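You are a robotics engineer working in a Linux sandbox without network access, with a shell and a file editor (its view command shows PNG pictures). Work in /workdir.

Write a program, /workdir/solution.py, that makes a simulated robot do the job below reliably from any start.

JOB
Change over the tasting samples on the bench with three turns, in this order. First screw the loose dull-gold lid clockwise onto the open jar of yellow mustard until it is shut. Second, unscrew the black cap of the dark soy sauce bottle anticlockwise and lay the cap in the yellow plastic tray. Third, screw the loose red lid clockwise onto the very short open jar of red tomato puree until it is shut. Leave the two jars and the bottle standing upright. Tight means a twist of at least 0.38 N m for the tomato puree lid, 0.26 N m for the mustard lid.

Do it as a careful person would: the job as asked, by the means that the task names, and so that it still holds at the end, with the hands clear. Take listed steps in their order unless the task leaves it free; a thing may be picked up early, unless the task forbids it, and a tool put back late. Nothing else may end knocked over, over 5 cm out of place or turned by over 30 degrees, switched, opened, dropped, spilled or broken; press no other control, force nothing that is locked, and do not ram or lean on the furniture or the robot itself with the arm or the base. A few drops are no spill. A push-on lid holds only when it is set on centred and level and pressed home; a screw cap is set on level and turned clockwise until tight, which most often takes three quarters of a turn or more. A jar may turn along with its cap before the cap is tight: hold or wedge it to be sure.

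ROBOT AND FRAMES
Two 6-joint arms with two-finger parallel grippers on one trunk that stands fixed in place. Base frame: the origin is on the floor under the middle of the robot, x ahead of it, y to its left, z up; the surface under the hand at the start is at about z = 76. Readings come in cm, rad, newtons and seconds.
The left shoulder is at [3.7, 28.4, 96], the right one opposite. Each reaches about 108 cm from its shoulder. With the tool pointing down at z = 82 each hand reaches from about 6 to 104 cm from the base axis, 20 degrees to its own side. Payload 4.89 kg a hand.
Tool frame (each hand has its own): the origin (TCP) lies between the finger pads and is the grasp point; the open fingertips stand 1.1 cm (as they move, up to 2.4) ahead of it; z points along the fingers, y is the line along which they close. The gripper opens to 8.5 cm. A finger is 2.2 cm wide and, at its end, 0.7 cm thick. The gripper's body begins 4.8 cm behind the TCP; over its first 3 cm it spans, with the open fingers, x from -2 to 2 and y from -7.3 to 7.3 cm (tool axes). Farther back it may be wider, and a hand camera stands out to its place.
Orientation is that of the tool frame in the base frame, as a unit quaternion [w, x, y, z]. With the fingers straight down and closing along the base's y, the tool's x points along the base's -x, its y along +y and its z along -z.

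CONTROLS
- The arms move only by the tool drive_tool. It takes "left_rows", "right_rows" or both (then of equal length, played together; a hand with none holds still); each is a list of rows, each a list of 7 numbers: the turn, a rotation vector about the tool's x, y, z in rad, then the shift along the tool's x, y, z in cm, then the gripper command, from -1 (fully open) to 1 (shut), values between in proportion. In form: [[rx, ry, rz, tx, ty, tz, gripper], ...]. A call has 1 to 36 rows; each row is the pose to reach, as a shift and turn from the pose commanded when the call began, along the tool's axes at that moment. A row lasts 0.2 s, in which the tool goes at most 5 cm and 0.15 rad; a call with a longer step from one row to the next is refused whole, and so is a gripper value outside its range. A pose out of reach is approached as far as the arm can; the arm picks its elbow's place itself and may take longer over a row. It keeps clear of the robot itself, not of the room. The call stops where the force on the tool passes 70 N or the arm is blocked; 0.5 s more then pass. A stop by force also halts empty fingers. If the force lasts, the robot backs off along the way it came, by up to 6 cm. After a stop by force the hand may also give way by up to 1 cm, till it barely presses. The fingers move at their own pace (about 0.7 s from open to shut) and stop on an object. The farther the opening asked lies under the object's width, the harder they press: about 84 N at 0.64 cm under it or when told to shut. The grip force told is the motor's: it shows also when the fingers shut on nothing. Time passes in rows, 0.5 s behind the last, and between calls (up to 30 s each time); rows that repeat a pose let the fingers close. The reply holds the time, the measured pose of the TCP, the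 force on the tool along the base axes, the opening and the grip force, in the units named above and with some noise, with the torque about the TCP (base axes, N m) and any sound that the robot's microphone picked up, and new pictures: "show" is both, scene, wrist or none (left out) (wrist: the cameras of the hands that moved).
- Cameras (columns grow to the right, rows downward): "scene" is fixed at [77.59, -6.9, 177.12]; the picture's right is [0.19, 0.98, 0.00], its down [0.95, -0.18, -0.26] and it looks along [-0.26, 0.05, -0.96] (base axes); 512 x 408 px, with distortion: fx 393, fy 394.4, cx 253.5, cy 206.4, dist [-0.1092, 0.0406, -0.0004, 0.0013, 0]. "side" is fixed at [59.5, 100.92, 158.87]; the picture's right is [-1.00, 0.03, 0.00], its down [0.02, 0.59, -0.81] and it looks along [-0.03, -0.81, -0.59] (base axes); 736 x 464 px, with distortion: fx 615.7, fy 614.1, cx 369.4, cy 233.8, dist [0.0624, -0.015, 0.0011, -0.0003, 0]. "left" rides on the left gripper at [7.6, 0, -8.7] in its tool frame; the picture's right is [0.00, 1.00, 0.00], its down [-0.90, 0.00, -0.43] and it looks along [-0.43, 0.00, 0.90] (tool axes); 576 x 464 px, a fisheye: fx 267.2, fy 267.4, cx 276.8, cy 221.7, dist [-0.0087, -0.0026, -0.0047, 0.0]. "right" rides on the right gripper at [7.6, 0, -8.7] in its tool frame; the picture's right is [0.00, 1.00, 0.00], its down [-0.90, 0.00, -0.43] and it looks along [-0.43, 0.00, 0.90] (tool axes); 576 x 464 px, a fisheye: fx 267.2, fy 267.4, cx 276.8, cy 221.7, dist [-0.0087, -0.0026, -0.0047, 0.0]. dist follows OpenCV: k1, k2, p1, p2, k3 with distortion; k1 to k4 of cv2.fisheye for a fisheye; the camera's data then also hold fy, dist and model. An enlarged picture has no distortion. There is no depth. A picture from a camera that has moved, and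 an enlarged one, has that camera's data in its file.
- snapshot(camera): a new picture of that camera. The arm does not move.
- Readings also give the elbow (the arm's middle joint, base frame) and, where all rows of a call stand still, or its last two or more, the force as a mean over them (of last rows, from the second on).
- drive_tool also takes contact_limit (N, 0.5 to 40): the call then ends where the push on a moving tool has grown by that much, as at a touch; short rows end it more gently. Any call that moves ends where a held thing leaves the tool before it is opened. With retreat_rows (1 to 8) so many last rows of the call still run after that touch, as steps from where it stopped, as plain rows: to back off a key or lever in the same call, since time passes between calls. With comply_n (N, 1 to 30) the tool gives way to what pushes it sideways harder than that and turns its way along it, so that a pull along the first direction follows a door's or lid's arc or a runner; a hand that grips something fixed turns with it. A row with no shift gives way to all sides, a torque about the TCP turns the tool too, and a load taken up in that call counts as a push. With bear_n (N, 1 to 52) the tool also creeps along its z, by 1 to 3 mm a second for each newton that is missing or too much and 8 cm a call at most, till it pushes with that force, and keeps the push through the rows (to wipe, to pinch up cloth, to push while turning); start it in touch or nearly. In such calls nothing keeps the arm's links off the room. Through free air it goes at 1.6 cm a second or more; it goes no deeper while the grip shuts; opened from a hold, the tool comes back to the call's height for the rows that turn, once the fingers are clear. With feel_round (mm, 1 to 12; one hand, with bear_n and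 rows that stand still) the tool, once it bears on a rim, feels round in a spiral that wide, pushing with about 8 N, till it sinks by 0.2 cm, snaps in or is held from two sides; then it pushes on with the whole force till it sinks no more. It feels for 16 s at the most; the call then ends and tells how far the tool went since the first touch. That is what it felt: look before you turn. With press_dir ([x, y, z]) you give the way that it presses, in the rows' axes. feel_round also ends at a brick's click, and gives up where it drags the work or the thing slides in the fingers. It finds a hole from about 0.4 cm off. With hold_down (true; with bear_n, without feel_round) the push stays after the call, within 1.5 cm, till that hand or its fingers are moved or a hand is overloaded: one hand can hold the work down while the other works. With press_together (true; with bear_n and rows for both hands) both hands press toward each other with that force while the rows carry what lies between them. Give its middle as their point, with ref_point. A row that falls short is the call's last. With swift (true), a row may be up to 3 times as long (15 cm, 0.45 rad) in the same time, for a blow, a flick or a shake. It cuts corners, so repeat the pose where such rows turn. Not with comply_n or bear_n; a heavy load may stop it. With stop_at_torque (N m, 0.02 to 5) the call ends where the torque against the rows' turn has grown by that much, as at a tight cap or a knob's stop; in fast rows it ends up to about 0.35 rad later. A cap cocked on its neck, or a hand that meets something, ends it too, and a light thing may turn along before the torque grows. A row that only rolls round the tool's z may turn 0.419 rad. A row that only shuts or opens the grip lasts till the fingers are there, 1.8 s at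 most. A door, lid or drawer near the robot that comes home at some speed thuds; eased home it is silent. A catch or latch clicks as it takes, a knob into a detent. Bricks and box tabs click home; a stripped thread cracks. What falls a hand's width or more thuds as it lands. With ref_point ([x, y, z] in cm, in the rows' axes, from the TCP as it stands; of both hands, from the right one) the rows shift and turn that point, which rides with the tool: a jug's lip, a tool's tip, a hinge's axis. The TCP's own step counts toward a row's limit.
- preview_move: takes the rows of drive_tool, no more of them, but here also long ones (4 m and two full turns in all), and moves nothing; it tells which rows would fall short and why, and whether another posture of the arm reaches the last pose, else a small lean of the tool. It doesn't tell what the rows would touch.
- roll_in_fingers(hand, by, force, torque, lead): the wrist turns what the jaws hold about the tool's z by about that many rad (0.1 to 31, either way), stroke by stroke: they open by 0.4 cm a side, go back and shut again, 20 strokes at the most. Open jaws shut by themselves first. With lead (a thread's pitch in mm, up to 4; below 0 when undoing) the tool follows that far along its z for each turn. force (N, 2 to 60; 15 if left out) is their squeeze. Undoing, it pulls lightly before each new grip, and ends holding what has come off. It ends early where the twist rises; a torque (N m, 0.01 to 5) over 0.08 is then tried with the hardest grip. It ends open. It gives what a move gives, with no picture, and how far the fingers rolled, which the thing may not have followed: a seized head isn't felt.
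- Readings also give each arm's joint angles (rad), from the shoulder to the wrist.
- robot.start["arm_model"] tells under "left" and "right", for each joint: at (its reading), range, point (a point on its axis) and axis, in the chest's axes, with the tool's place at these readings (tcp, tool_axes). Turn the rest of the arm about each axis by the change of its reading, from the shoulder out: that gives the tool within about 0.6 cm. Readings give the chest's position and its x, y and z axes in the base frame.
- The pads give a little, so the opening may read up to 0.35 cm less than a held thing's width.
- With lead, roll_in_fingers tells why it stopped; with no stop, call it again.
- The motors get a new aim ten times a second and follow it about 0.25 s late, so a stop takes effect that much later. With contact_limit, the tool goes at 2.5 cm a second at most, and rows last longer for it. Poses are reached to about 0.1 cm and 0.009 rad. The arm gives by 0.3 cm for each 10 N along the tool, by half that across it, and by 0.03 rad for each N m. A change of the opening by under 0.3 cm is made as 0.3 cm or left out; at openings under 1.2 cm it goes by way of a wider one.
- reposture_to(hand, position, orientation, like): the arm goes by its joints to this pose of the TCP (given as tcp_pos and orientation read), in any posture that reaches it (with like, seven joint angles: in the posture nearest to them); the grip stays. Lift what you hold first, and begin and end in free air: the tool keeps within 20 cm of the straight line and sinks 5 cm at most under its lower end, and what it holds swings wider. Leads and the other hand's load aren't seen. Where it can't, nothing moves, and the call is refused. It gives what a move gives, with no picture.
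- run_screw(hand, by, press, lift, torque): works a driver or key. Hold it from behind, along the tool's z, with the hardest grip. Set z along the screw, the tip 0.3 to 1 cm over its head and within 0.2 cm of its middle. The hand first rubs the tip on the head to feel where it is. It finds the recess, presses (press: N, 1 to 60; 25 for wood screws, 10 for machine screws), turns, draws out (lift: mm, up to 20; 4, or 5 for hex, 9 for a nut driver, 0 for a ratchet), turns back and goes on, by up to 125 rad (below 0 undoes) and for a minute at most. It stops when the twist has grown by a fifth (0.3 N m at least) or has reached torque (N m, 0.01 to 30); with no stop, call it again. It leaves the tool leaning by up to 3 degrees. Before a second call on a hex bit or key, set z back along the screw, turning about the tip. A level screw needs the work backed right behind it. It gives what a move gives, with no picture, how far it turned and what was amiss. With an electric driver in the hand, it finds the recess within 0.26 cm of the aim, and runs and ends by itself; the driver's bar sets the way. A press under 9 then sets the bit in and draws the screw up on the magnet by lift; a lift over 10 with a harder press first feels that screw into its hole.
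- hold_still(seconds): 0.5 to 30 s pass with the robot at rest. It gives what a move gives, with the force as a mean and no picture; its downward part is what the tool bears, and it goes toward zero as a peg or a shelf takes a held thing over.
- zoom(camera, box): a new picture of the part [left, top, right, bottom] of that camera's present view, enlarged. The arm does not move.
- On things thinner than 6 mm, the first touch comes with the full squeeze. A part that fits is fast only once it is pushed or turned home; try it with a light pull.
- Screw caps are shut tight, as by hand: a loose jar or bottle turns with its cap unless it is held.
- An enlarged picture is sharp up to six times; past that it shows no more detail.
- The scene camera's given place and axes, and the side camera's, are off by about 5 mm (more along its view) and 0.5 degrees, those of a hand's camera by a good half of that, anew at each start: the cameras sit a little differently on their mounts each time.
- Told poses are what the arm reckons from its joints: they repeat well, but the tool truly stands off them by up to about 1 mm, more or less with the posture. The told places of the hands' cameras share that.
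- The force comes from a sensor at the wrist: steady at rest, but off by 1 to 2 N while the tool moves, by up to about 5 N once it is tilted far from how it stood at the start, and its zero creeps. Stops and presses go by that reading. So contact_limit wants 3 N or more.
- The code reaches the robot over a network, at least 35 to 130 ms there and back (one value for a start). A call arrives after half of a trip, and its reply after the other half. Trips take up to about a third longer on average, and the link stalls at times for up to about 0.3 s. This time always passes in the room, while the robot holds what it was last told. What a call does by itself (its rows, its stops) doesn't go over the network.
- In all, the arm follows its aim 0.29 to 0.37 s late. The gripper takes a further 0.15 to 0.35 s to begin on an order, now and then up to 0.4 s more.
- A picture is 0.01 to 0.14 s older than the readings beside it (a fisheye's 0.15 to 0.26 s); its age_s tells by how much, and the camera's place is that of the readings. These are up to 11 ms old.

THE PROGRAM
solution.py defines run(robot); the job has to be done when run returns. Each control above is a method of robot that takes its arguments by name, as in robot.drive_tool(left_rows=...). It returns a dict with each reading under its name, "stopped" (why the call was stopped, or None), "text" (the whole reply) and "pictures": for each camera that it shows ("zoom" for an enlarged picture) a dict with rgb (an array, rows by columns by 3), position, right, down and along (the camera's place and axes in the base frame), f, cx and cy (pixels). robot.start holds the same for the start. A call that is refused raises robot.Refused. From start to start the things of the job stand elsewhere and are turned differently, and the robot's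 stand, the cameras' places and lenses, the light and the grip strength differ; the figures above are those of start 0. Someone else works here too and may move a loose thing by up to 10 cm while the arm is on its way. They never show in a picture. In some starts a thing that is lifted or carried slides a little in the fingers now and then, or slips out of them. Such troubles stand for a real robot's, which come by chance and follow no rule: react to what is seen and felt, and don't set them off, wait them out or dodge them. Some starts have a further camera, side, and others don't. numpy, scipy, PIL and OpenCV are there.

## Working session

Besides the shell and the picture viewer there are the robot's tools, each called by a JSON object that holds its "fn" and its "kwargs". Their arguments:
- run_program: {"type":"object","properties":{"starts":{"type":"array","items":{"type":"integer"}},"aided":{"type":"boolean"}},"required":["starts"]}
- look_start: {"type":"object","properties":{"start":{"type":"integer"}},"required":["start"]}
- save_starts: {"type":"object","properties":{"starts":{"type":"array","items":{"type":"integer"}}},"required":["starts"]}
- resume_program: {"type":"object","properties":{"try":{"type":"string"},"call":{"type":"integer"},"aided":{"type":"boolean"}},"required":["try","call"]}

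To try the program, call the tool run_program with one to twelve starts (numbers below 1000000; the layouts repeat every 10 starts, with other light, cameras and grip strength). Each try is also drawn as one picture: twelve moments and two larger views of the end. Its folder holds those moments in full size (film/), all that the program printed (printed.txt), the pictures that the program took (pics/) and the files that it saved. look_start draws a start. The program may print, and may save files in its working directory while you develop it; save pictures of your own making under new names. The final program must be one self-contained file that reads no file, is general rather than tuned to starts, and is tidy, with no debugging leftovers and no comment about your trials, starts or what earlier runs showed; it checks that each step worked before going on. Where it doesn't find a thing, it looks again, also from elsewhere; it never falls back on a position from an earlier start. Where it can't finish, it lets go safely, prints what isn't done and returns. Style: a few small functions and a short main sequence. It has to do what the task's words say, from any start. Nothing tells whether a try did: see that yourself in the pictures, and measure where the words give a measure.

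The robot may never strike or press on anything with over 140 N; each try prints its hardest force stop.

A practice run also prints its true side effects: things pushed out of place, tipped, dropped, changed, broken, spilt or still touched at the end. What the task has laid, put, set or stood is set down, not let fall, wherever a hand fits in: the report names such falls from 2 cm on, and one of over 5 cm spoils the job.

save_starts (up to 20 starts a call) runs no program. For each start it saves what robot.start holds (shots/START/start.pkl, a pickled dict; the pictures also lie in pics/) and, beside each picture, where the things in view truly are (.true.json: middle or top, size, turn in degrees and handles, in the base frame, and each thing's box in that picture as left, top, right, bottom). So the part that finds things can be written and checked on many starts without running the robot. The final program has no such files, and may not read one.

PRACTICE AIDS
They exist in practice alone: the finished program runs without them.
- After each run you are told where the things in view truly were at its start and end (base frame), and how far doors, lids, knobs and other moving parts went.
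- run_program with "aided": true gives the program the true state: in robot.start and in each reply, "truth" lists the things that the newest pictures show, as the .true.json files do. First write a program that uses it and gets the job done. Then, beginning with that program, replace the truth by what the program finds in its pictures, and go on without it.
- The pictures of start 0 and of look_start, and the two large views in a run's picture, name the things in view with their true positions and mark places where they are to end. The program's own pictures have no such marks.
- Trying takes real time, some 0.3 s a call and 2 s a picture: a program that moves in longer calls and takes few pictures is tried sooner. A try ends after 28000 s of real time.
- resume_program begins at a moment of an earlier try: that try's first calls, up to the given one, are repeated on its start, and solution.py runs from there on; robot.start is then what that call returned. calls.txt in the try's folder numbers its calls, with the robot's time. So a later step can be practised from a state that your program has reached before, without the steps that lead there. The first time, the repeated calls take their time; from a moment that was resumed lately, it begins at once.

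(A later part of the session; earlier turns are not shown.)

{"fn": "run_program", "kwargs": {"starts": [300,301,302,303,304,305,306,307,308,309]}}

```text
start 300: the program ran to its end; ended at 556 s after 325 calls; force stops 0; side effects: none; picture: runs/028_start300/film.png
truly, at the start (base frame, cm): mustard jar middle [66.8, -0.7, 80.1], turned -38.0 degrees; soy sauce bottle middle [49.0, -5.1, 84.4], turned 89.0 degrees; tester tray top [81.4, 20.0, 76.4], turned -123.0 degrees; tomato puree jar middle [64.5, -13.2, 78.7], turned -15.0 degrees; soy sauce cap middle [49.0, -5.1, 91.8], turned 89.0 degrees; tasting dish middle [77.0, -30.0, 77.5], turned -90.0 degrees; sponge middle [77.0, -42.0, 77.6]; tomato puree lid middle [55.0, -29.0, 76.6], turned -90.0 degrees; tasting dish middle [77.0, -20.0, 77.5], turned -90.0 degrees; paper cup middle [89.0, -40.0, 81.6], turned -90.0 degrees; mustard lid middle [55.0, 25.0, 76.6], turned -90.0 degrees; teaspoon middle [88.0, -27.0, 76.7], turned -78.0 degrees; relish carton front flap middle [102.2, -38.5, 90.9], turned to -0.0 degrees (shut 0.0, open 150.0); relish carton left flap middle [106.2, -31.0, 90.4], turned to -0.0 degrees (shut 0.0, open 150.0)
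truly, at the end (base frame, cm): mustard jar middle [66.7, -0.8, 80.1], turned -38.0 degrees; soy sauce bottle middle [49.0, -5.0, 84.4], turned 89.0 degrees; tester tray top [81.4, 20.0, 76.4], turned -123.0 degrees; tomato puree jar middle [64.7, -13.3, 78.7], turned -17.0 degrees
truly, parts that move: relish carton front flap turns from 0 (shut) to 150 (open) degrees: -0 at the start, -0 to -0 on the way, -0 at the end; relish carton left flap turns from 0 (shut) to 150 (open) degrees: -0 at the start, -0 to -0 on the way, -0 at the end; clear key slides from 0 (shut) to 3 (open) mm: -0 at the start, -0 to -0 on the way, -0 at the end; power switch slides from 0 (shut) to 10 (open) mm: 10 at the start, 10 to 10 on the way, 10 at the end; print key slides from 0 (shut) to 3 (open) mm: -0 at the start, -0 to -0 on the way, -0 at the end; left stock cupboard door turns from 0 (shut) to 108 (open) degrees: 0 at the start, 0 to 0 on the way, 0 at the end; check scale tare button slides from 0 (shut) to 2 (open) mm: -0 at the start, -0 to -0 on the way, -0 at the end; label printer hood turns from 0 (shut) to 100 (open) degrees: -0 at the start, -0 to -0 on the way, -0 at the end
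The mustard lid is shut with 0.42 N m, after a turn of 4.6 rad.
The puree lid is shut with 0.62 N m, after a turn of 4.6 rad.

start 301: the program ran to its end; ended at 546 s after 315 calls; force stops 0; side effects: none; picture: runs/028_start301/film.png
truly, at the start (base frame, cm): mustard jar middle [49.5, 10.1, 80.1], turned -136.0 degrees; soy sauce bottle middle [61.5, 14.0, 84.4], turned -64.0 degrees; tester tray top [75.9, 23.7, 76.4], turned 140.0 degrees; tomato puree jar middle [57.4, -15.0, 78.7], turned 15.0 degrees; soy sauce cap middle [61.5, 14.0, 91.8], turned -64.0 degrees; tomato puree lid middle [55.0, -29.0, 76.6], turned -90.0 degrees; mustard lid middle [55.0, 25.0, 76.6], turned -90.0 degrees; tasting dish middle [77.0, -20.0, 77.5], turned -90.0 degrees; tasting dish middle [77.0, -30.0, 77.5], turned -90.0 degrees; mint dip lid middle [78.7, 54.2, 85.8], turned -58.0 degrees; red chilli sauce cap middle [88.5, 54.5, 95.2], turned -84.0 degrees; sponge middle [77.0, -42.0, 77.6]; tray for opened packs middle [75.9, 23.7, 77.7], turned 140.0 degrees; mint dip jar middle [78.7, 54.2, 81.4], turned -58.0 degrees; burger dip lid middle [78.5, 63.5, 85.8], turned -91.0 degrees; stock card middle [77.0, -1.0, 76.0], turned -87.0 degrees
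truly, at the end (base frame, cm): mustard jar middle [49.5, 10.1, 80.1], turned -136.0 degrees; soy sauce bottle middle [61.5, 14.0, 84.4], turned -64.0 degrees; tester tray top [75.9, 23.7, 76.4], turned 140.0 degrees; tomato puree jar middle [57.5, -15.1, 78.7], turned 14.0 degrees
truly, parts that move: power switch slides from 0 (shut) to 10 (open) mm: 10 at the start, 10 to 10 on the way, 10 at the end; print key slides from 0 (shut) to 3 (open) mm: -0 at the start, -0 to -0 on the way, -0 at the end; clear key slides from 0 (shut) to 3 (open) mm: -0 at the start, -0 to -0 on the way, -0 at the end; top drawer slides from 0 (shut) to 645 (open) mm: 0 at the start, 0 to 0 on the way, 0 at the end; left stock cupboard door turns from 0 (shut) to 108 (open) degrees: 0 at the start, 0 to 0 on the way, 0 at the end; label printer hood turns from 0 (shut) to 100 (open) degrees: -0 at the start, -0 to -0 on the way, -0 at the end; check scale tare button slides from 0 (shut) to 2 (open) mm: -0 at the start, -0 to -0 on the way, -0 at the end; relish carton front flap turns from 0 (shut) to 150 (open) degrees: -0 at the start, -0 to -0 on the way, -0 at the end
The mustard lid is shut with 0.43 N m, after a turn of 4.6 rad.
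The puree lid is shut with 0.63 N m, after a turn of 4.6 rad.

start 302: the program ran to its end; ended at 570 s after 325 calls; force stops 0; side effects: none; picture: runs/028_start302/film.png
truly, at the start (base frame, cm): mustard jar middle [70.1, 22.3, 80.1], turned -28.0 degrees; soy sauce bottle middle [69.9, -6.0, 84.4], turned 142.0 degrees; tester tray top [85.2, 28.4, 76.4], turned -137.0 degrees; tomato puree jar middle [59.7, -21.0, 78.7], turned -154.0 degrees; soy sauce cap middle [69.9, -6.0, 91.8], turned 142.0 degrees; mustard lid middle [60.0, 25.0, 76.6], turned -90.0 degrees; mint dip lid middle [83.7, 54.2, 85.8], turned -58.0 degrees; red chilli sauce cap middle [93.5, 54.5, 95.2], turned -83.0 degrees; tomato puree lid middle [60.0, -29.0, 76.6], turned -90.0 degrees; mint dip jar middle [83.7, 54.2, 81.4], turned -58.0 degrees; tray for opened packs middle [85.2, 28.4, 77.7], turned -137.0 degrees; burger dip lid middle [83.5, 63.5, 85.8], turned -91.0 degrees
truly, at the end (base frame, cm): mustard jar middle [69.9, 22.8, 80.1], turned -26.0 degrees; soy sauce bottle middle [69.9, -5.7, 84.4], turned 143.0 degrees; tester tray top [85.2, 28.4, 76.4], turned -137.0 degrees; tomato puree jar middle [59.8, -21.0, 78.7], turned -155.0 degrees
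truly, parts that move: power switch slides from 0 (shut) to 10 (open) mm: 10 at the start, 10 to 10 on the way, 10 at the end; print key slides from 0 (shut) to 3 (open) mm: -0 at the start, -0 to -0 on the way, -0 at the end; clear key slides from 0 (shut) to 3 (open) mm: -0 at the start, -0 to -0 on the way, -0 at the end; check scale tare button slides from 0 (shut) to 2 (open) mm: -0 at the start, -0 to -0 on the way, -0 at the end
The mustard lid is shut with 0.46 N m, after a turn of 4.6 rad.
The puree lid is shut with 0.58 N m, after a turn of 4.6 rad.

start 303: the program ran to its end; ended at 572 s after 332 calls; force stops 0; side effects: none; picture: runs/028_start303/film.png
truly, at the start (base frame, cm): mustard jar middle [64.8, 38.7, 80.1], turned 114.0 degrees; soy sauce bottle middle [55.0, 1.4, 84.4], turned 125.0 degrees; tester tray top [89.0, 22.8, 76.4], turned -177.0 degrees; tomato puree jar middle [55.6, -19.9, 78.7], turned -29.0 degrees; soy sauce cap middle [55.0, 1.4, 91.8], turned 125.0 degrees; mustard lid middle [60.0, 25.0, 76.6], turned -90.0 degrees; tomato puree lid middle [60.0, -29.0, 76.6], turned -90.0 degrees
truly, at the end (base frame, cm): mustard jar middle [64.8, 38.7, 80.1], turned 113.0 degrees; soy sauce bottle middle [54.9, 1.5, 84.4], turned 125.0 degrees; tester tray top [89.0, 22.8, 76.4], turned -177.0 degrees; tomato puree jar middle [55.5, -19.9, 78.7], turned -33.0 degrees; mustard lid middle [64.8, 38.7, 84.0], turned 5.0 degrees
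truly, parts that move: power switch slides from 0 (shut) to 10 (open) mm: 10 at the start, 10 to 10 on the way, 10 at the end; print key slides from 0 (shut) to 3 (open) mm: -0 at the start, -0 to -0 on the way, -0 at the end; left stock cupboard door turns from 0 (shut) to 108 (open) degrees: 0 at the start, 0 to 0 on the way, 0 at the end; clear key slides from 0 (shut) to 3 (open) mm: -0 at the start, -0 to -0 on the way, -0 at the end; label printer hood turns from 0 (shut) to 100 (open) degrees: -0 at the start, -0 to -0 on the way, -0 at the end; right stock cupboard door turns from 0 (shut) to 108 (open) degrees: 0 at the start, 0 to 0 on the way, 0 at the end
The mustard lid is shut with 0.45 N m, after a turn of 4.6 rad.
The puree lid is shut with 0.64 N m, after a turn of 4.7 rad.

start 304: the program ran to its end; ended at 549 s after 329 calls; force stops 0; side effects: none; picture: runs/028_start304/film.png
truly, at the start (base frame, cm): mustard jar middle [61.3, 32.0, 80.1], turned -25.0 degrees; soy sauce bottle middle [69.2, 0.4, 84.4], turned 38.0 degrees; tester tray top [82.7, 13.7, 76.4], turned 157.0 degrees; tomato puree jar middle [55.0, -19.5, 78.7], turned 85.0 degrees; soy sauce cap middle [69.2, 0.4, 91.8], turned 38.0 degrees; mustard lid middle [60.0, 20.0, 76.6], turned -90.0 degrees; tray for opened packs middle [82.7, 13.7, 77.7], turned 157.0 degrees; tomato puree lid middle [60.0, -34.0, 76.6], turned -90.0 degrees; mint dip lid middle [83.7, 49.2, 85.8], turned -58.0 degrees
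truly, at the end (base frame, cm): mustard jar middle [61.2, 32.0, 80.1], turned -23.0 degrees; soy sauce bottle middle [69.3, 0.4, 84.4], turned 38.0 degrees; tester tray top [82.7, 13.7, 76.4], turned 157.0 degrees; tomato puree jar middle [54.9, -19.6, 78.7], turned 84.0 degrees; mustard lid middle [61.2, 32.0, 84.0], turned 9.0 degrees; tomato puree lid middle [54.9, -19.6, 81.2], turned 26.0 degrees
truly, parts that move: power switch slides from 0 (shut) to 10 (open) mm: 10 at the start, 10 to 10 on the way, 10 at the end; print key slides from 0 (shut) to 3 (open) mm: -0 at the start, -0 to -0 on the way, -0 at the end; clear key slides from 0 (shut) to 3 (open) mm: -0 at the start, -0 to -0 on the way, -0 at the end; second drawer slides from 0 (shut) to 645 (open) mm: 0 at the start, 0 to 0 on the way, 0 at the end; label printer hood turns from 0 (shut) to 100 (open) degrees: -0 at the start, -0 to -0 on the way, -0 at the end; left stock cupboard door turns from 0 (shut) to 108 (open) degrees: 0 at the start, 0 to 0 on the way, 0 at the end
The mustard lid is shut with 0.42 N m, after a turn of 4.6 rad.
The puree lid is shut with 0.59 N m, after a turn of 4.6 rad.

start 305: the program ran to its end; ended at 592 s after 344 calls; force stops 0; side effects: none; picture: runs/028_start305/film.png
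truly, at the start (base frame, cm): mustard jar middle [71.7, 11.5, 80.1], turned -41.0 degrees; soy sauce bottle middle [62.3, 4.1, 84.4], turned 65.0 degrees; tester tray top [72.8, 32.8, 76.4], turned -80.0 degrees; tomato puree jar middle [54.2, -14.7, 78.7], turned -29.0 degrees; soy sauce cap middle [62.3, 4.1, 91.8], turned 65.0 degrees; tomato puree lid middle [55.0, -29.0, 76.6], turned -90.0 degrees; mustard lid middle [55.0, 25.0, 76.6], turned -90.0 degrees; tasting dish middle [77.0, -20.0, 77.5], turned -90.0 degrees; tasting dish middle [77.0, -30.0, 77.5], turned -90.0 degrees; tray for opened packs middle [72.8, 32.8, 77.7], turned -80.0 degrees; sponge middle [77.0, -42.0, 77.6]
truly, at the end (base frame, cm): mustard jar middle [72.3, 14.8, 80.1], turned -40.0 degrees; soy sauce bottle middle [62.3, 4.2, 84.4], turned 65.0 degrees; tester tray top [72.8, 32.8, 76.4], turned -80.0 degrees; tomato puree jar middle [54.1, -14.6, 78.7], turned -27.0 degrees
truly, parts that move: top drawer slides from 0 (shut) to 645 (open) mm: 0 at the start, 0 to 0 on the way, 0 at the end; clear key slides from 0 (shut) to 3 (open) mm: -0 at the start, -0 to -0 on the way, -0 at the end; power switch slides from 0 (shut) to 10 (open) mm: 10 at the start, 10 to 10 on the way, 10 at the end; print key slides from 0 (shut) to 3 (open) mm: -0 at the start, -0 to -0 on the way, -0 at the end; label printer hood turns from 0 (shut) to 100 (open) degrees: -0 at the start, -0 to -0 on the way, -0 at the end; second drawer slides from 0 (shut) to 645 (open) mm: 0 at the start, 0 to 0 on the way, 0 at the end; left stock cupboard door turns from 0 (shut) to 108 (open) degrees: 0 at the start, 0 to 0 on the way, 0 at the end; relish carton front flap turns from 0 (shut) to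 150 (open) degrees: -0 at the start, -0 to -0 on the way, -0 at the end
The mustard lid is shut with 0.45 N m, after a turn of 4.6 rad.
The puree lid is shut with 0.60 N m, after a turn of 4.5 rad.

start 306: the program ran to its end; ended at 613 s after 359 calls; force stops 0; side effects: none; picture: runs/028_start306/film.png
truly, at the start (base frame, cm): mustard jar middle [52.9, -2.8, 80.1], turned 132.0 degrees; soy sauce bottle middle [64.8, 2.9, 84.4], turned 71.0 degrees; tester tray top [72.4, 27.1, 76.4], turned 75.0 degrees; tomato puree jar middle [64.4, -35.4, 78.7], turned 91.0 degrees; soy sauce cap middle [64.8, 2.9, 91.8], turned 71.0 degrees; tomato puree lid middle [55.0, -29.0, 76.6], turned -90.0 degrees; tasting dish middle [77.0, -30.0, 77.5], turned -90.0 degrees; sponge middle [77.0, -42.0, 77.6]; mustard lid middle [55.0, 25.0, 76.6], turned -90.0 degrees; tasting dish middle [77.0, -20.0, 77.5], turned -90.0 degrees; paper cup middle [89.0, -40.0, 81.6], turned -90.0 degrees; tray for opened packs middle [72.4, 27.1, 77.7], turned 75.0 degrees
truly, at the end (base frame, cm): mustard jar middle [52.9, -2.8, 80.1], turned 131.0 degrees; soy sauce bottle middle [68.6, 2.7, 84.4], turned 70.0 degrees; tester tray top [72.4, 27.1, 76.4], turned 75.0 degrees; tomato puree jar middle [66.8, -19.2, 78.7], turned 92.0 degrees
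truly, parts that move: power switch slides from 0 (shut) to 10 (open) mm: 10 at the start, 10 to 10 on the way, 10 at the end; print key slides from 0 (shut) to 3 (open) mm: -0 at the start, -0 to -0 on the way, -0 at the end; clear key slides from 0 (shut) to 3 (open) mm: -0 at the start, -0 to -0 on the way, -0 at the end; left stock cupboard door turns from 0 (shut) to 108 (open) degrees: 0 at the start, 0 to 0 on the way, 0 at the end; label printer hood turns from 0 (shut) to 100 (open) degrees: -0 at the start, -0 to -0 on the way, -0 at the end; check scale tare button slides from 0 (shut) to 2 (open) mm: -0 at the start, -0 to -0 on the way, -0 at the end; relish carton front flap turns from 0 (shut) to 150 (open) degrees: -0 at the start, -0 to -0 on the way, -0 at the end; relish carton back flap turns from 0 (shut) to 150 (open) degrees: -0 at the start, -0 to -0 on the way, -0 at the end
The mustard lid is shut with 0.45 N m, after a turn of 4.7 rad.
The puree lid is shut with 0.59 N m, after a turn of 4.6 rad.

start 307: the program ran to its end; ended at 584 s after 337 calls; force stops 0; side effects: none; picture: runs/028_start307/film.png
truly, at the start (base frame, cm): mustard jar middle [88.1, 12.0, 80.1], turned 12.0 degrees; soy sauce bottle middle [57.9, 4.4, 84.4], turned -69.0 degrees; tester tray top [89.3, 28.8, 76.4], turned 54.0 degrees; tomato puree jar middle [59.1, -17.5, 78.7], turned -130.0 degrees; soy sauce cap middle [57.9, 4.4, 91.8], turned -69.0 degrees; mustard lid middle [65.0, 20.0, 76.6], turned -90.0 degrees; tomato puree lid middle [65.0, -34.0, 76.6], turned -90.0 degrees; mint dip lid middle [88.7, 49.2, 85.8], turned -58.0 degrees; tray for opened packs middle [89.3, 28.8, 77.7], turned 54.0 degrees; tasting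 dish middle [87.0, -25.0, 77.5], turned -90.0 degrees; red chilli sauce cap middle [98.5, 49.5, 95.2], turned -84.0 degrees; mint dip jar middle [88.7, 49.2, 81.4], turned -58.0 degrees
truly, at the end (base frame, cm): mustard jar middle [88.1, 12.0, 80.1], turned 9.0 degrees; soy sauce bottle middle [57.9, 4.5, 84.4], turned -66.0 degrees; tester tray top [89.3, 28.8, 76.4], turned 54.0 degrees; tomato puree jar middle [59.1, -17.5, 78.7], turned -130.0 degrees
truly, parts that move: print key slides from 0 (shut) to 3 (open) mm: -0 at the start, -0 to -0 on the way, -0 at the end; power switch slides from 0 (shut) to 10 (open) mm: 10 at the start, 10 to 10 on the way, 10 at the end; clear key slides from 0 (shut) to 3 (open) mm: -0 at the start, -0 to -0 on the way, -0 at the end; label printer hood turns from 0 (shut) to 100 (open) degrees: -0 at the start, -0 to -0 on the way, -0 at the end; second drawer slides from 0 (shut) to 645 (open) mm: 0 at the start, 0 to 0 on the way, 0 at the end; left stock cupboard door turns from 0 (shut) to 108 (open) degrees: 0 at the start, 0 to 0 on the way, 0 at the end; top drawer slides from 0 (shut) to 645 (open) mm: 0 at the start, 0 to 0 on the way, 0 at the end; right stock cupboard door turns from 0 (shut) to 108 (open) degrees: 0 at the start, 0 to 0 on the way, 0 at the end
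The mustard lid is shut with 0.46 N m, after a turn of 4.7 rad.
The puree lid is shut with 0.59 N m, after a turn of 4.6 rad.

start 308: the program ran to its end; ended at 613 s after 358 calls; force stops 0; side effects: none; picture: runs/028_start308/film.png
truly, at the start (base frame, cm): mustard jar middle [83.0, 27.9, 80.1], turned -89.0 degrees; soy sauce bottle middle [60.8, -12.8, 84.4], turned 61.0 degrees; tester tray top [94.4, 28.0, 76.4], turned -171.0 degrees; tomato puree jar middle [59.2, -43.7, 78.7], turned 168.0 degrees; soy sauce cap middle [60.8, -12.8, 91.8], turned 61.0 degrees; tomato puree lid middle [65.0, -34.0, 76.6], turned -90.0 degrees; mustard lid middle [65.0, 20.0, 76.6], turned -90.0 degrees; tasting dish middle [87.0, -25.0, 77.5], turned -90.0 degrees; tasting dish middle [87.0, -35.0, 77.5], turned -90.0 degrees; sponge middle [87.0, -47.0, 77.6]; stock card middle [87.0, -6.0, 76.0], turned -87.0 degrees
truly, at the end (base frame, cm): mustard jar middle [79.7, 25.8, 80.1], turned -77.0 degrees; soy sauce bottle middle [60.8, -12.9, 84.4], turned 61.0 degrees; tester tray top [94.4, 28.0, 76.4], turned -171.0 degrees; tomato puree jar middle [59.2, -43.7, 78.7], turned 168.0 degrees; tomato puree lid middle [59.2, -43.7, 81.2], turned 13.0 degrees
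truly, parts that move: power switch slides from 0 (shut) to 10 (open) mm: 10 at the start, 10 to 10 on the way, 10 at the end; print key slides from 0 (shut) to 3 (open) mm: -0 at the start, -0 to -0 on the way, -0 at the end; clear key slides from 0 (shut) to 3 (open) mm: -0 at the start, -0 to -0 on the way, -0 at the end; second drawer slides from 0 (shut) to 645 (open) mm: 0 at the start, 0 to 0 on the way, 0 at the end; left stock cupboard door turns from 0 (shut) to 108 (open) degrees: 0 at the start, 0 to 0 on the way, 0 at the end; right stock cupboard door turns from 0 (shut) to 108 (open) degrees: 0 at the start, 0 to 0 on the way, 0 at the end
The mustard lid is shut with 0.46 N m, after a turn of 4.7 rad.
The puree lid is shut with 0.66 N m, after a turn of 4.6 rad.

start 309: the program ran to its end; ended at 690 s after 392 calls; force stops 0; side effects: none; picture: runs/028_start309/film.png
truly, at the start (base frame, cm): mustard jar middle [76.6, 4.2, 80.1], turned -133.0 degrees; soy sauce bottle middle [71.9, 14.7, 84.4], turned -171.0 degrees; tester tray top [83.5, 32.9, 76.4], turned 45.0 degrees; tomato puree jar middle [60.9, -45.3, 78.7], turned -110.0 degrees; soy sauce cap middle [71.9, 14.7, 91.8], turned -171.0 degrees; mustard lid middle [60.0, 20.0, 76.6], turned -90.0 degrees; tomato puree lid middle [60.0, -34.0, 76.6], turned -90.0 degrees; mint dip lid middle [83.7, 49.2, 85.8], turned -58.0 degrees; tray for opened packs middle [83.5, 32.9, 77.7], turned 45.0 degrees; red chilli sauce cap middle [93.5, 49.5, 95.2], turned -84.0 degrees; mint dip jar middle [83.7, 49.2, 81.4], turned -58.0 degrees; tasting dish middle [82.0, -25.0, 77.5], turned -90.0 degrees
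truly, at the end (base frame, cm): mustard jar middle [72.9, 1.5, 80.1], turned -135.0 degrees; soy sauce bottle middle [71.9, 14.9, 84.4], turned -170.0 degrees; tester tray top [83.5, 32.9, 76.4], turned 45.0 degrees; tomato puree jar middle [70.5, -27.1, 78.7], turned -110.0 degrees
truly, parts that move: clear key slides from 0 (shut) to 3 (open) mm: -0 at the start, -0 to -0 on the way, -0 at the end; power switch slides from 0 (shut) to 10 (open) mm: 10 at the start, 10 to 10 on the way, 10 at the end; print key slides from 0 (shut) to 3 (open) mm: -0 at the start, -0 to -0 on the way, -0 at the end; label printer hood turns from 0 (shut) to 100 (open) degrees: -0 at the start, -0 to -0 on the way, -0 at the end; check scale tare button slides from 0 (shut) to 2 (open) mm: -0 at the start, -0 to -0 on the way, -0 at the end; relish carton front flap turns from 0 (shut) to 150 (open) degrees: -0 at the start, -0 to -0 on the way, -0 at the end; relish carton left flap turns from 0 (shut) to 150 (open) degrees: -0 at the start, -0 to -0 on the way, -0 at the end
The mustard lid is shut with 0.45 N m, after a turn of 4.6 rad.
The puree lid is shut with 0.59 N m, after a turn of 4.6 rad.
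```

```bash
cd /workdir && cmp solution.py dev/solution_v2.py && cat dev/ends.py && python dev/ends.py 028 && ls runs/028_start300 runs/028_start300/film && cat runs/028_start30*/printed.txt
```

```text
import sys,glob,cv2,numpy as np
fs=sorted(f for g in sys.argv[1:] for f in glob.glob(f'runs/{g}*/film.png')); ims=[]
for f in fs:
    i=cv2.imread(f)[600:,:640]; i=cv2.resize(i[:,70:570],(375,300),interpolation=cv2.INTER_AREA); cv2.putText(i,f.split('/')[1],(3,14),0,0.5,(0,255,255),1); ims.append(i)
while len(ims)%4: ims.append(np.zeros_like(ims[0]))
cv2.imwrite('dev/a.png',np.vstack([np.hstack(ims[k:k+4]) for k in range(0,len(ims),4)]))
runs/028_start300:
calls.txt
film
film.png
pics
printed.txt
solution.py

runs/028_start300/film:
00_0s.png
01_23s.png
02_61s.png
03_85s.png
04_109s.png
05_136s.png
06_180s.png
07_227s.png
08_286s.png
09_357s.png
10_469s.png
11_556s.png
The mustard lid is shut with 0.42 N m, after a turn of 4.6 rad.
The puree lid is shut with 0.62 N m, after a turn of 4.6 rad.
The mustard lid is shut with 0.43 N m, after a turn of 4.6 rad.
The puree lid is shut with 0.63 N m, after a turn of 4.6 rad.
The mustard lid is shut with 0.46 N m, after a turn of 4.6 rad.
The puree lid is shut with 0.58 N m, after a turn of 4.6 rad.
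The mustard lid is shut with 0.45 N m, after a turn of 4.6 rad.
The puree lid is shut with 0.64 N m, after a turn of 4.7 rad.
The mustard lid is shut with 0.42 N m, after a turn of 4.6 rad.
The puree lid is shut with 0.59 N m, after a turn of 4.6 rad.
The mustard lid is shut with 0.45 N m, after a turn of 4.6 rad.
The puree lid is shut with 0.60 N m, after a turn of 4.5 rad.
The mustard lid is shut with 0.45 N m, after a turn of 4.7 rad.
The puree lid is shut with 0.59 N m, after a turn of 4.6 rad.
The mustard lid is shut with 0.46 N m, after a turn of 4.7 rad.
The puree lid is shut with 0.59 N m, after a turn of 4.6 rad.
The mustard lid is shut with 0.46 N m, after a turn of 4.7 rad.
The puree lid is shut with 0.66 N m, after a turn of 4.6 rad.
The mustard lid is shut with 0.45 N m, after a turn of 4.6 rad.
The puree lid is shut with 0.59 N m, after a turn of 4.6 rad.
```

View /workdir/dev/a.png

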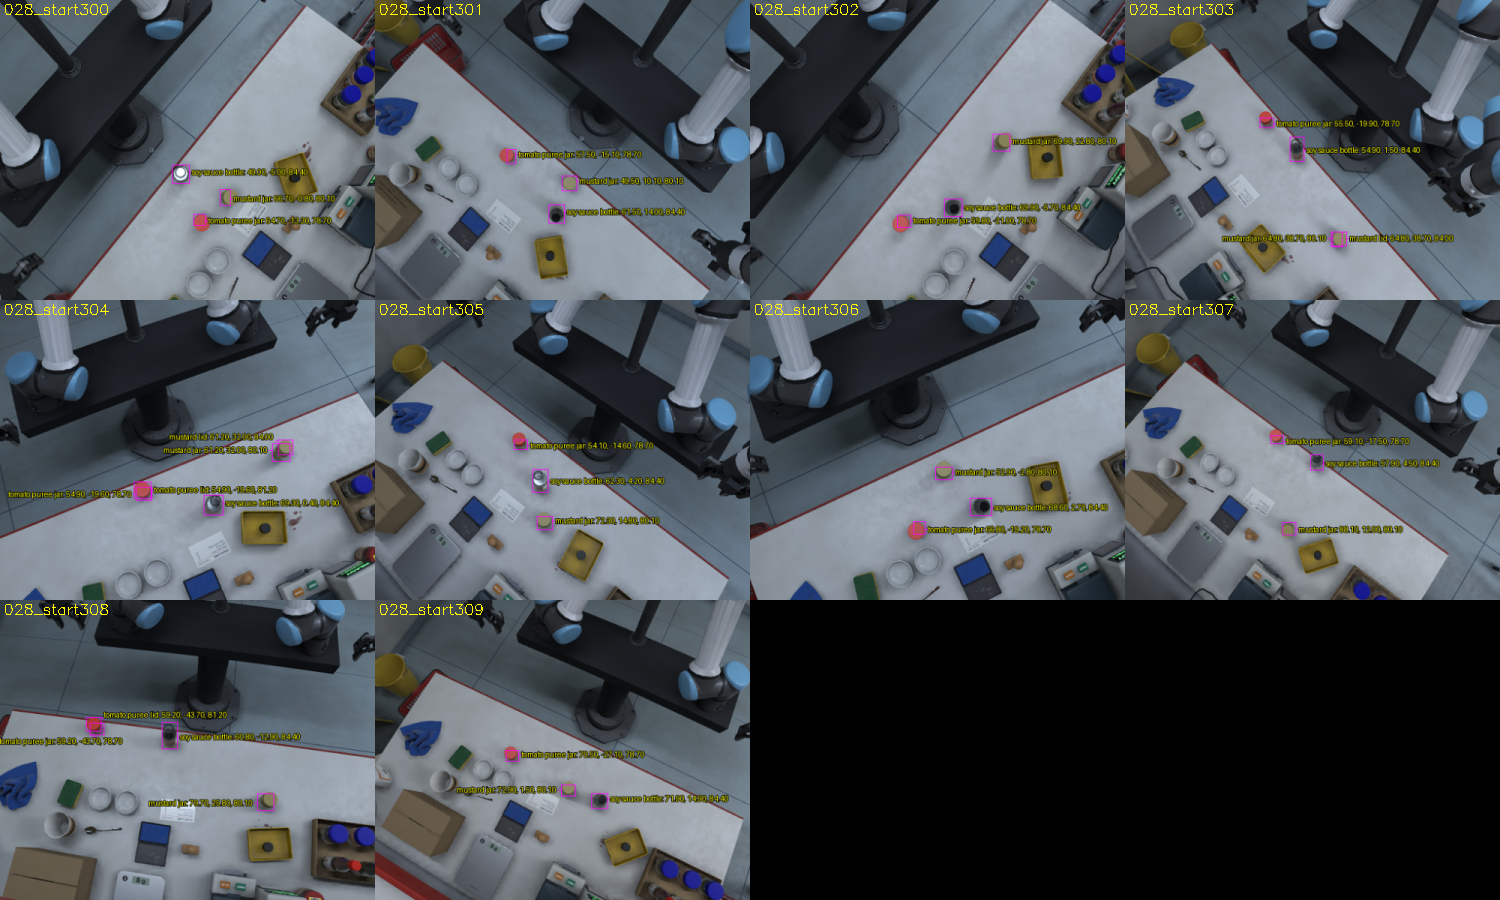

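```bash
cd /workdir && python -c "
import cv2,glob,numpy as np
ims=[]
for s in (300,303):
    f=sorted(glob.glob(f'runs/028_start{s}/film/11_*'))[0]
    i=cv2.imread(f); print(i.shape)
    ims.append(cv2.resize(i,(900,int(900*i.shape[0]/i.shape[1])),interpolation=cv2.INTER_CUBIC))
cv2.imwrite('dev/b.png',np.hstack(ims))
"; cmp solution.py runs/028_start300/solution.py && echo same; grep -nE "open\(|truth|pickle|imwrite|start [0-9]|trial" solution.py; python -m pyflakes solution.py 2>&1 | head
```

```text
(400, 640, 3)
(400, 640, 3)
same
python3.13: No module named pyflakes
```

View /workdir/dev/b.png

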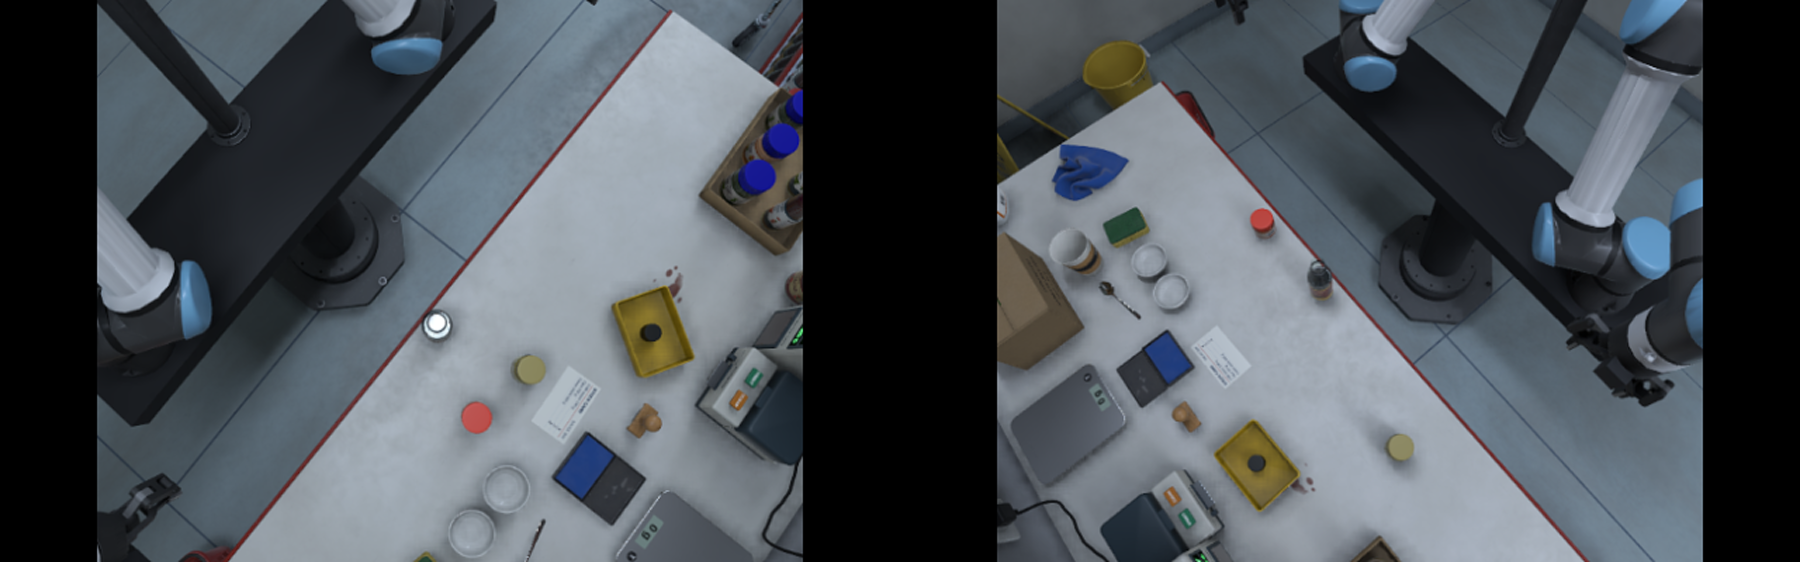

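```bash
cd /workdir && python -c "
import cv2,glob,numpy as np
ims=[]
for s in (300,303):
    i=cv2.imread(f'runs/028_start{s}/film/00_0s.png')
    ims.append(cv2.resize(i,(900,562),interpolation=cv2.INTER_CUBIC))
cv2.imwrite('dev/b.png',np.hstack(ims))
"
```

```text
(no output)
```

View /workdir/dev/b.png

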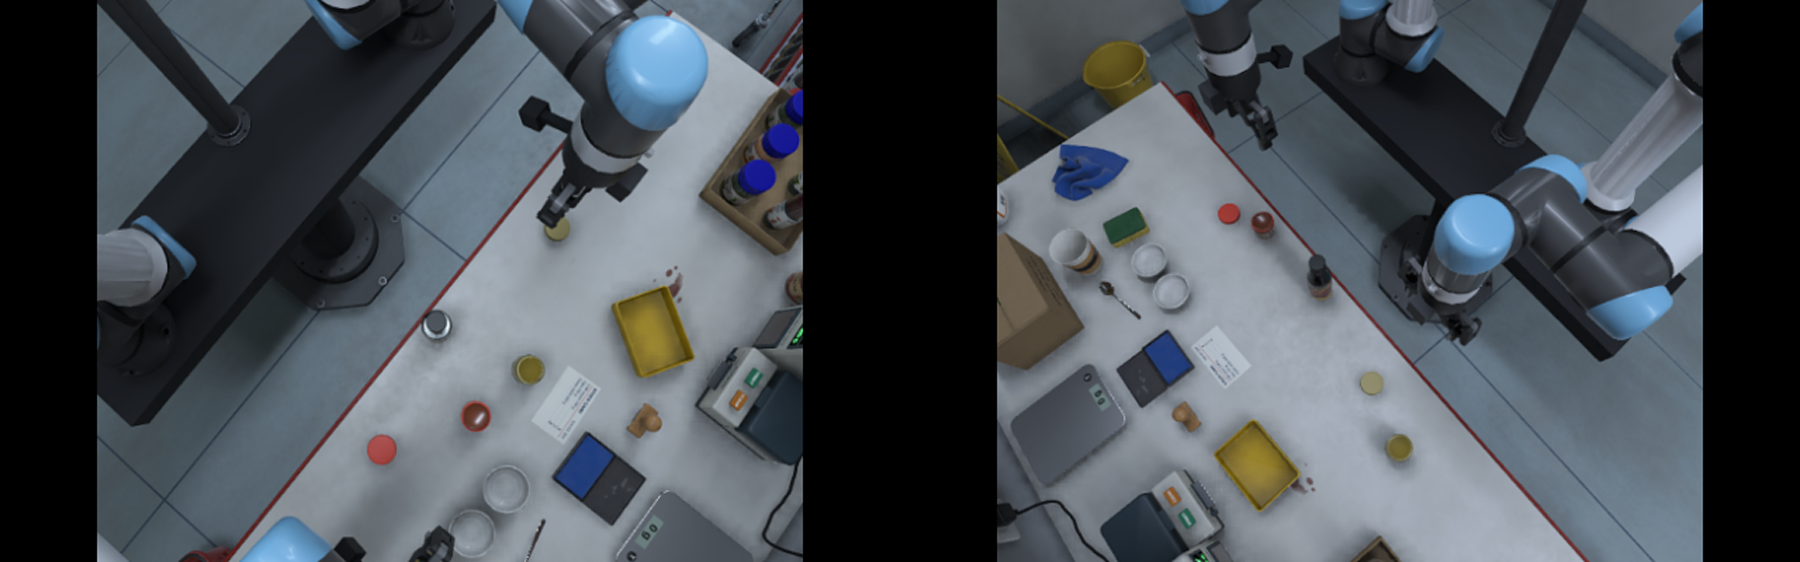

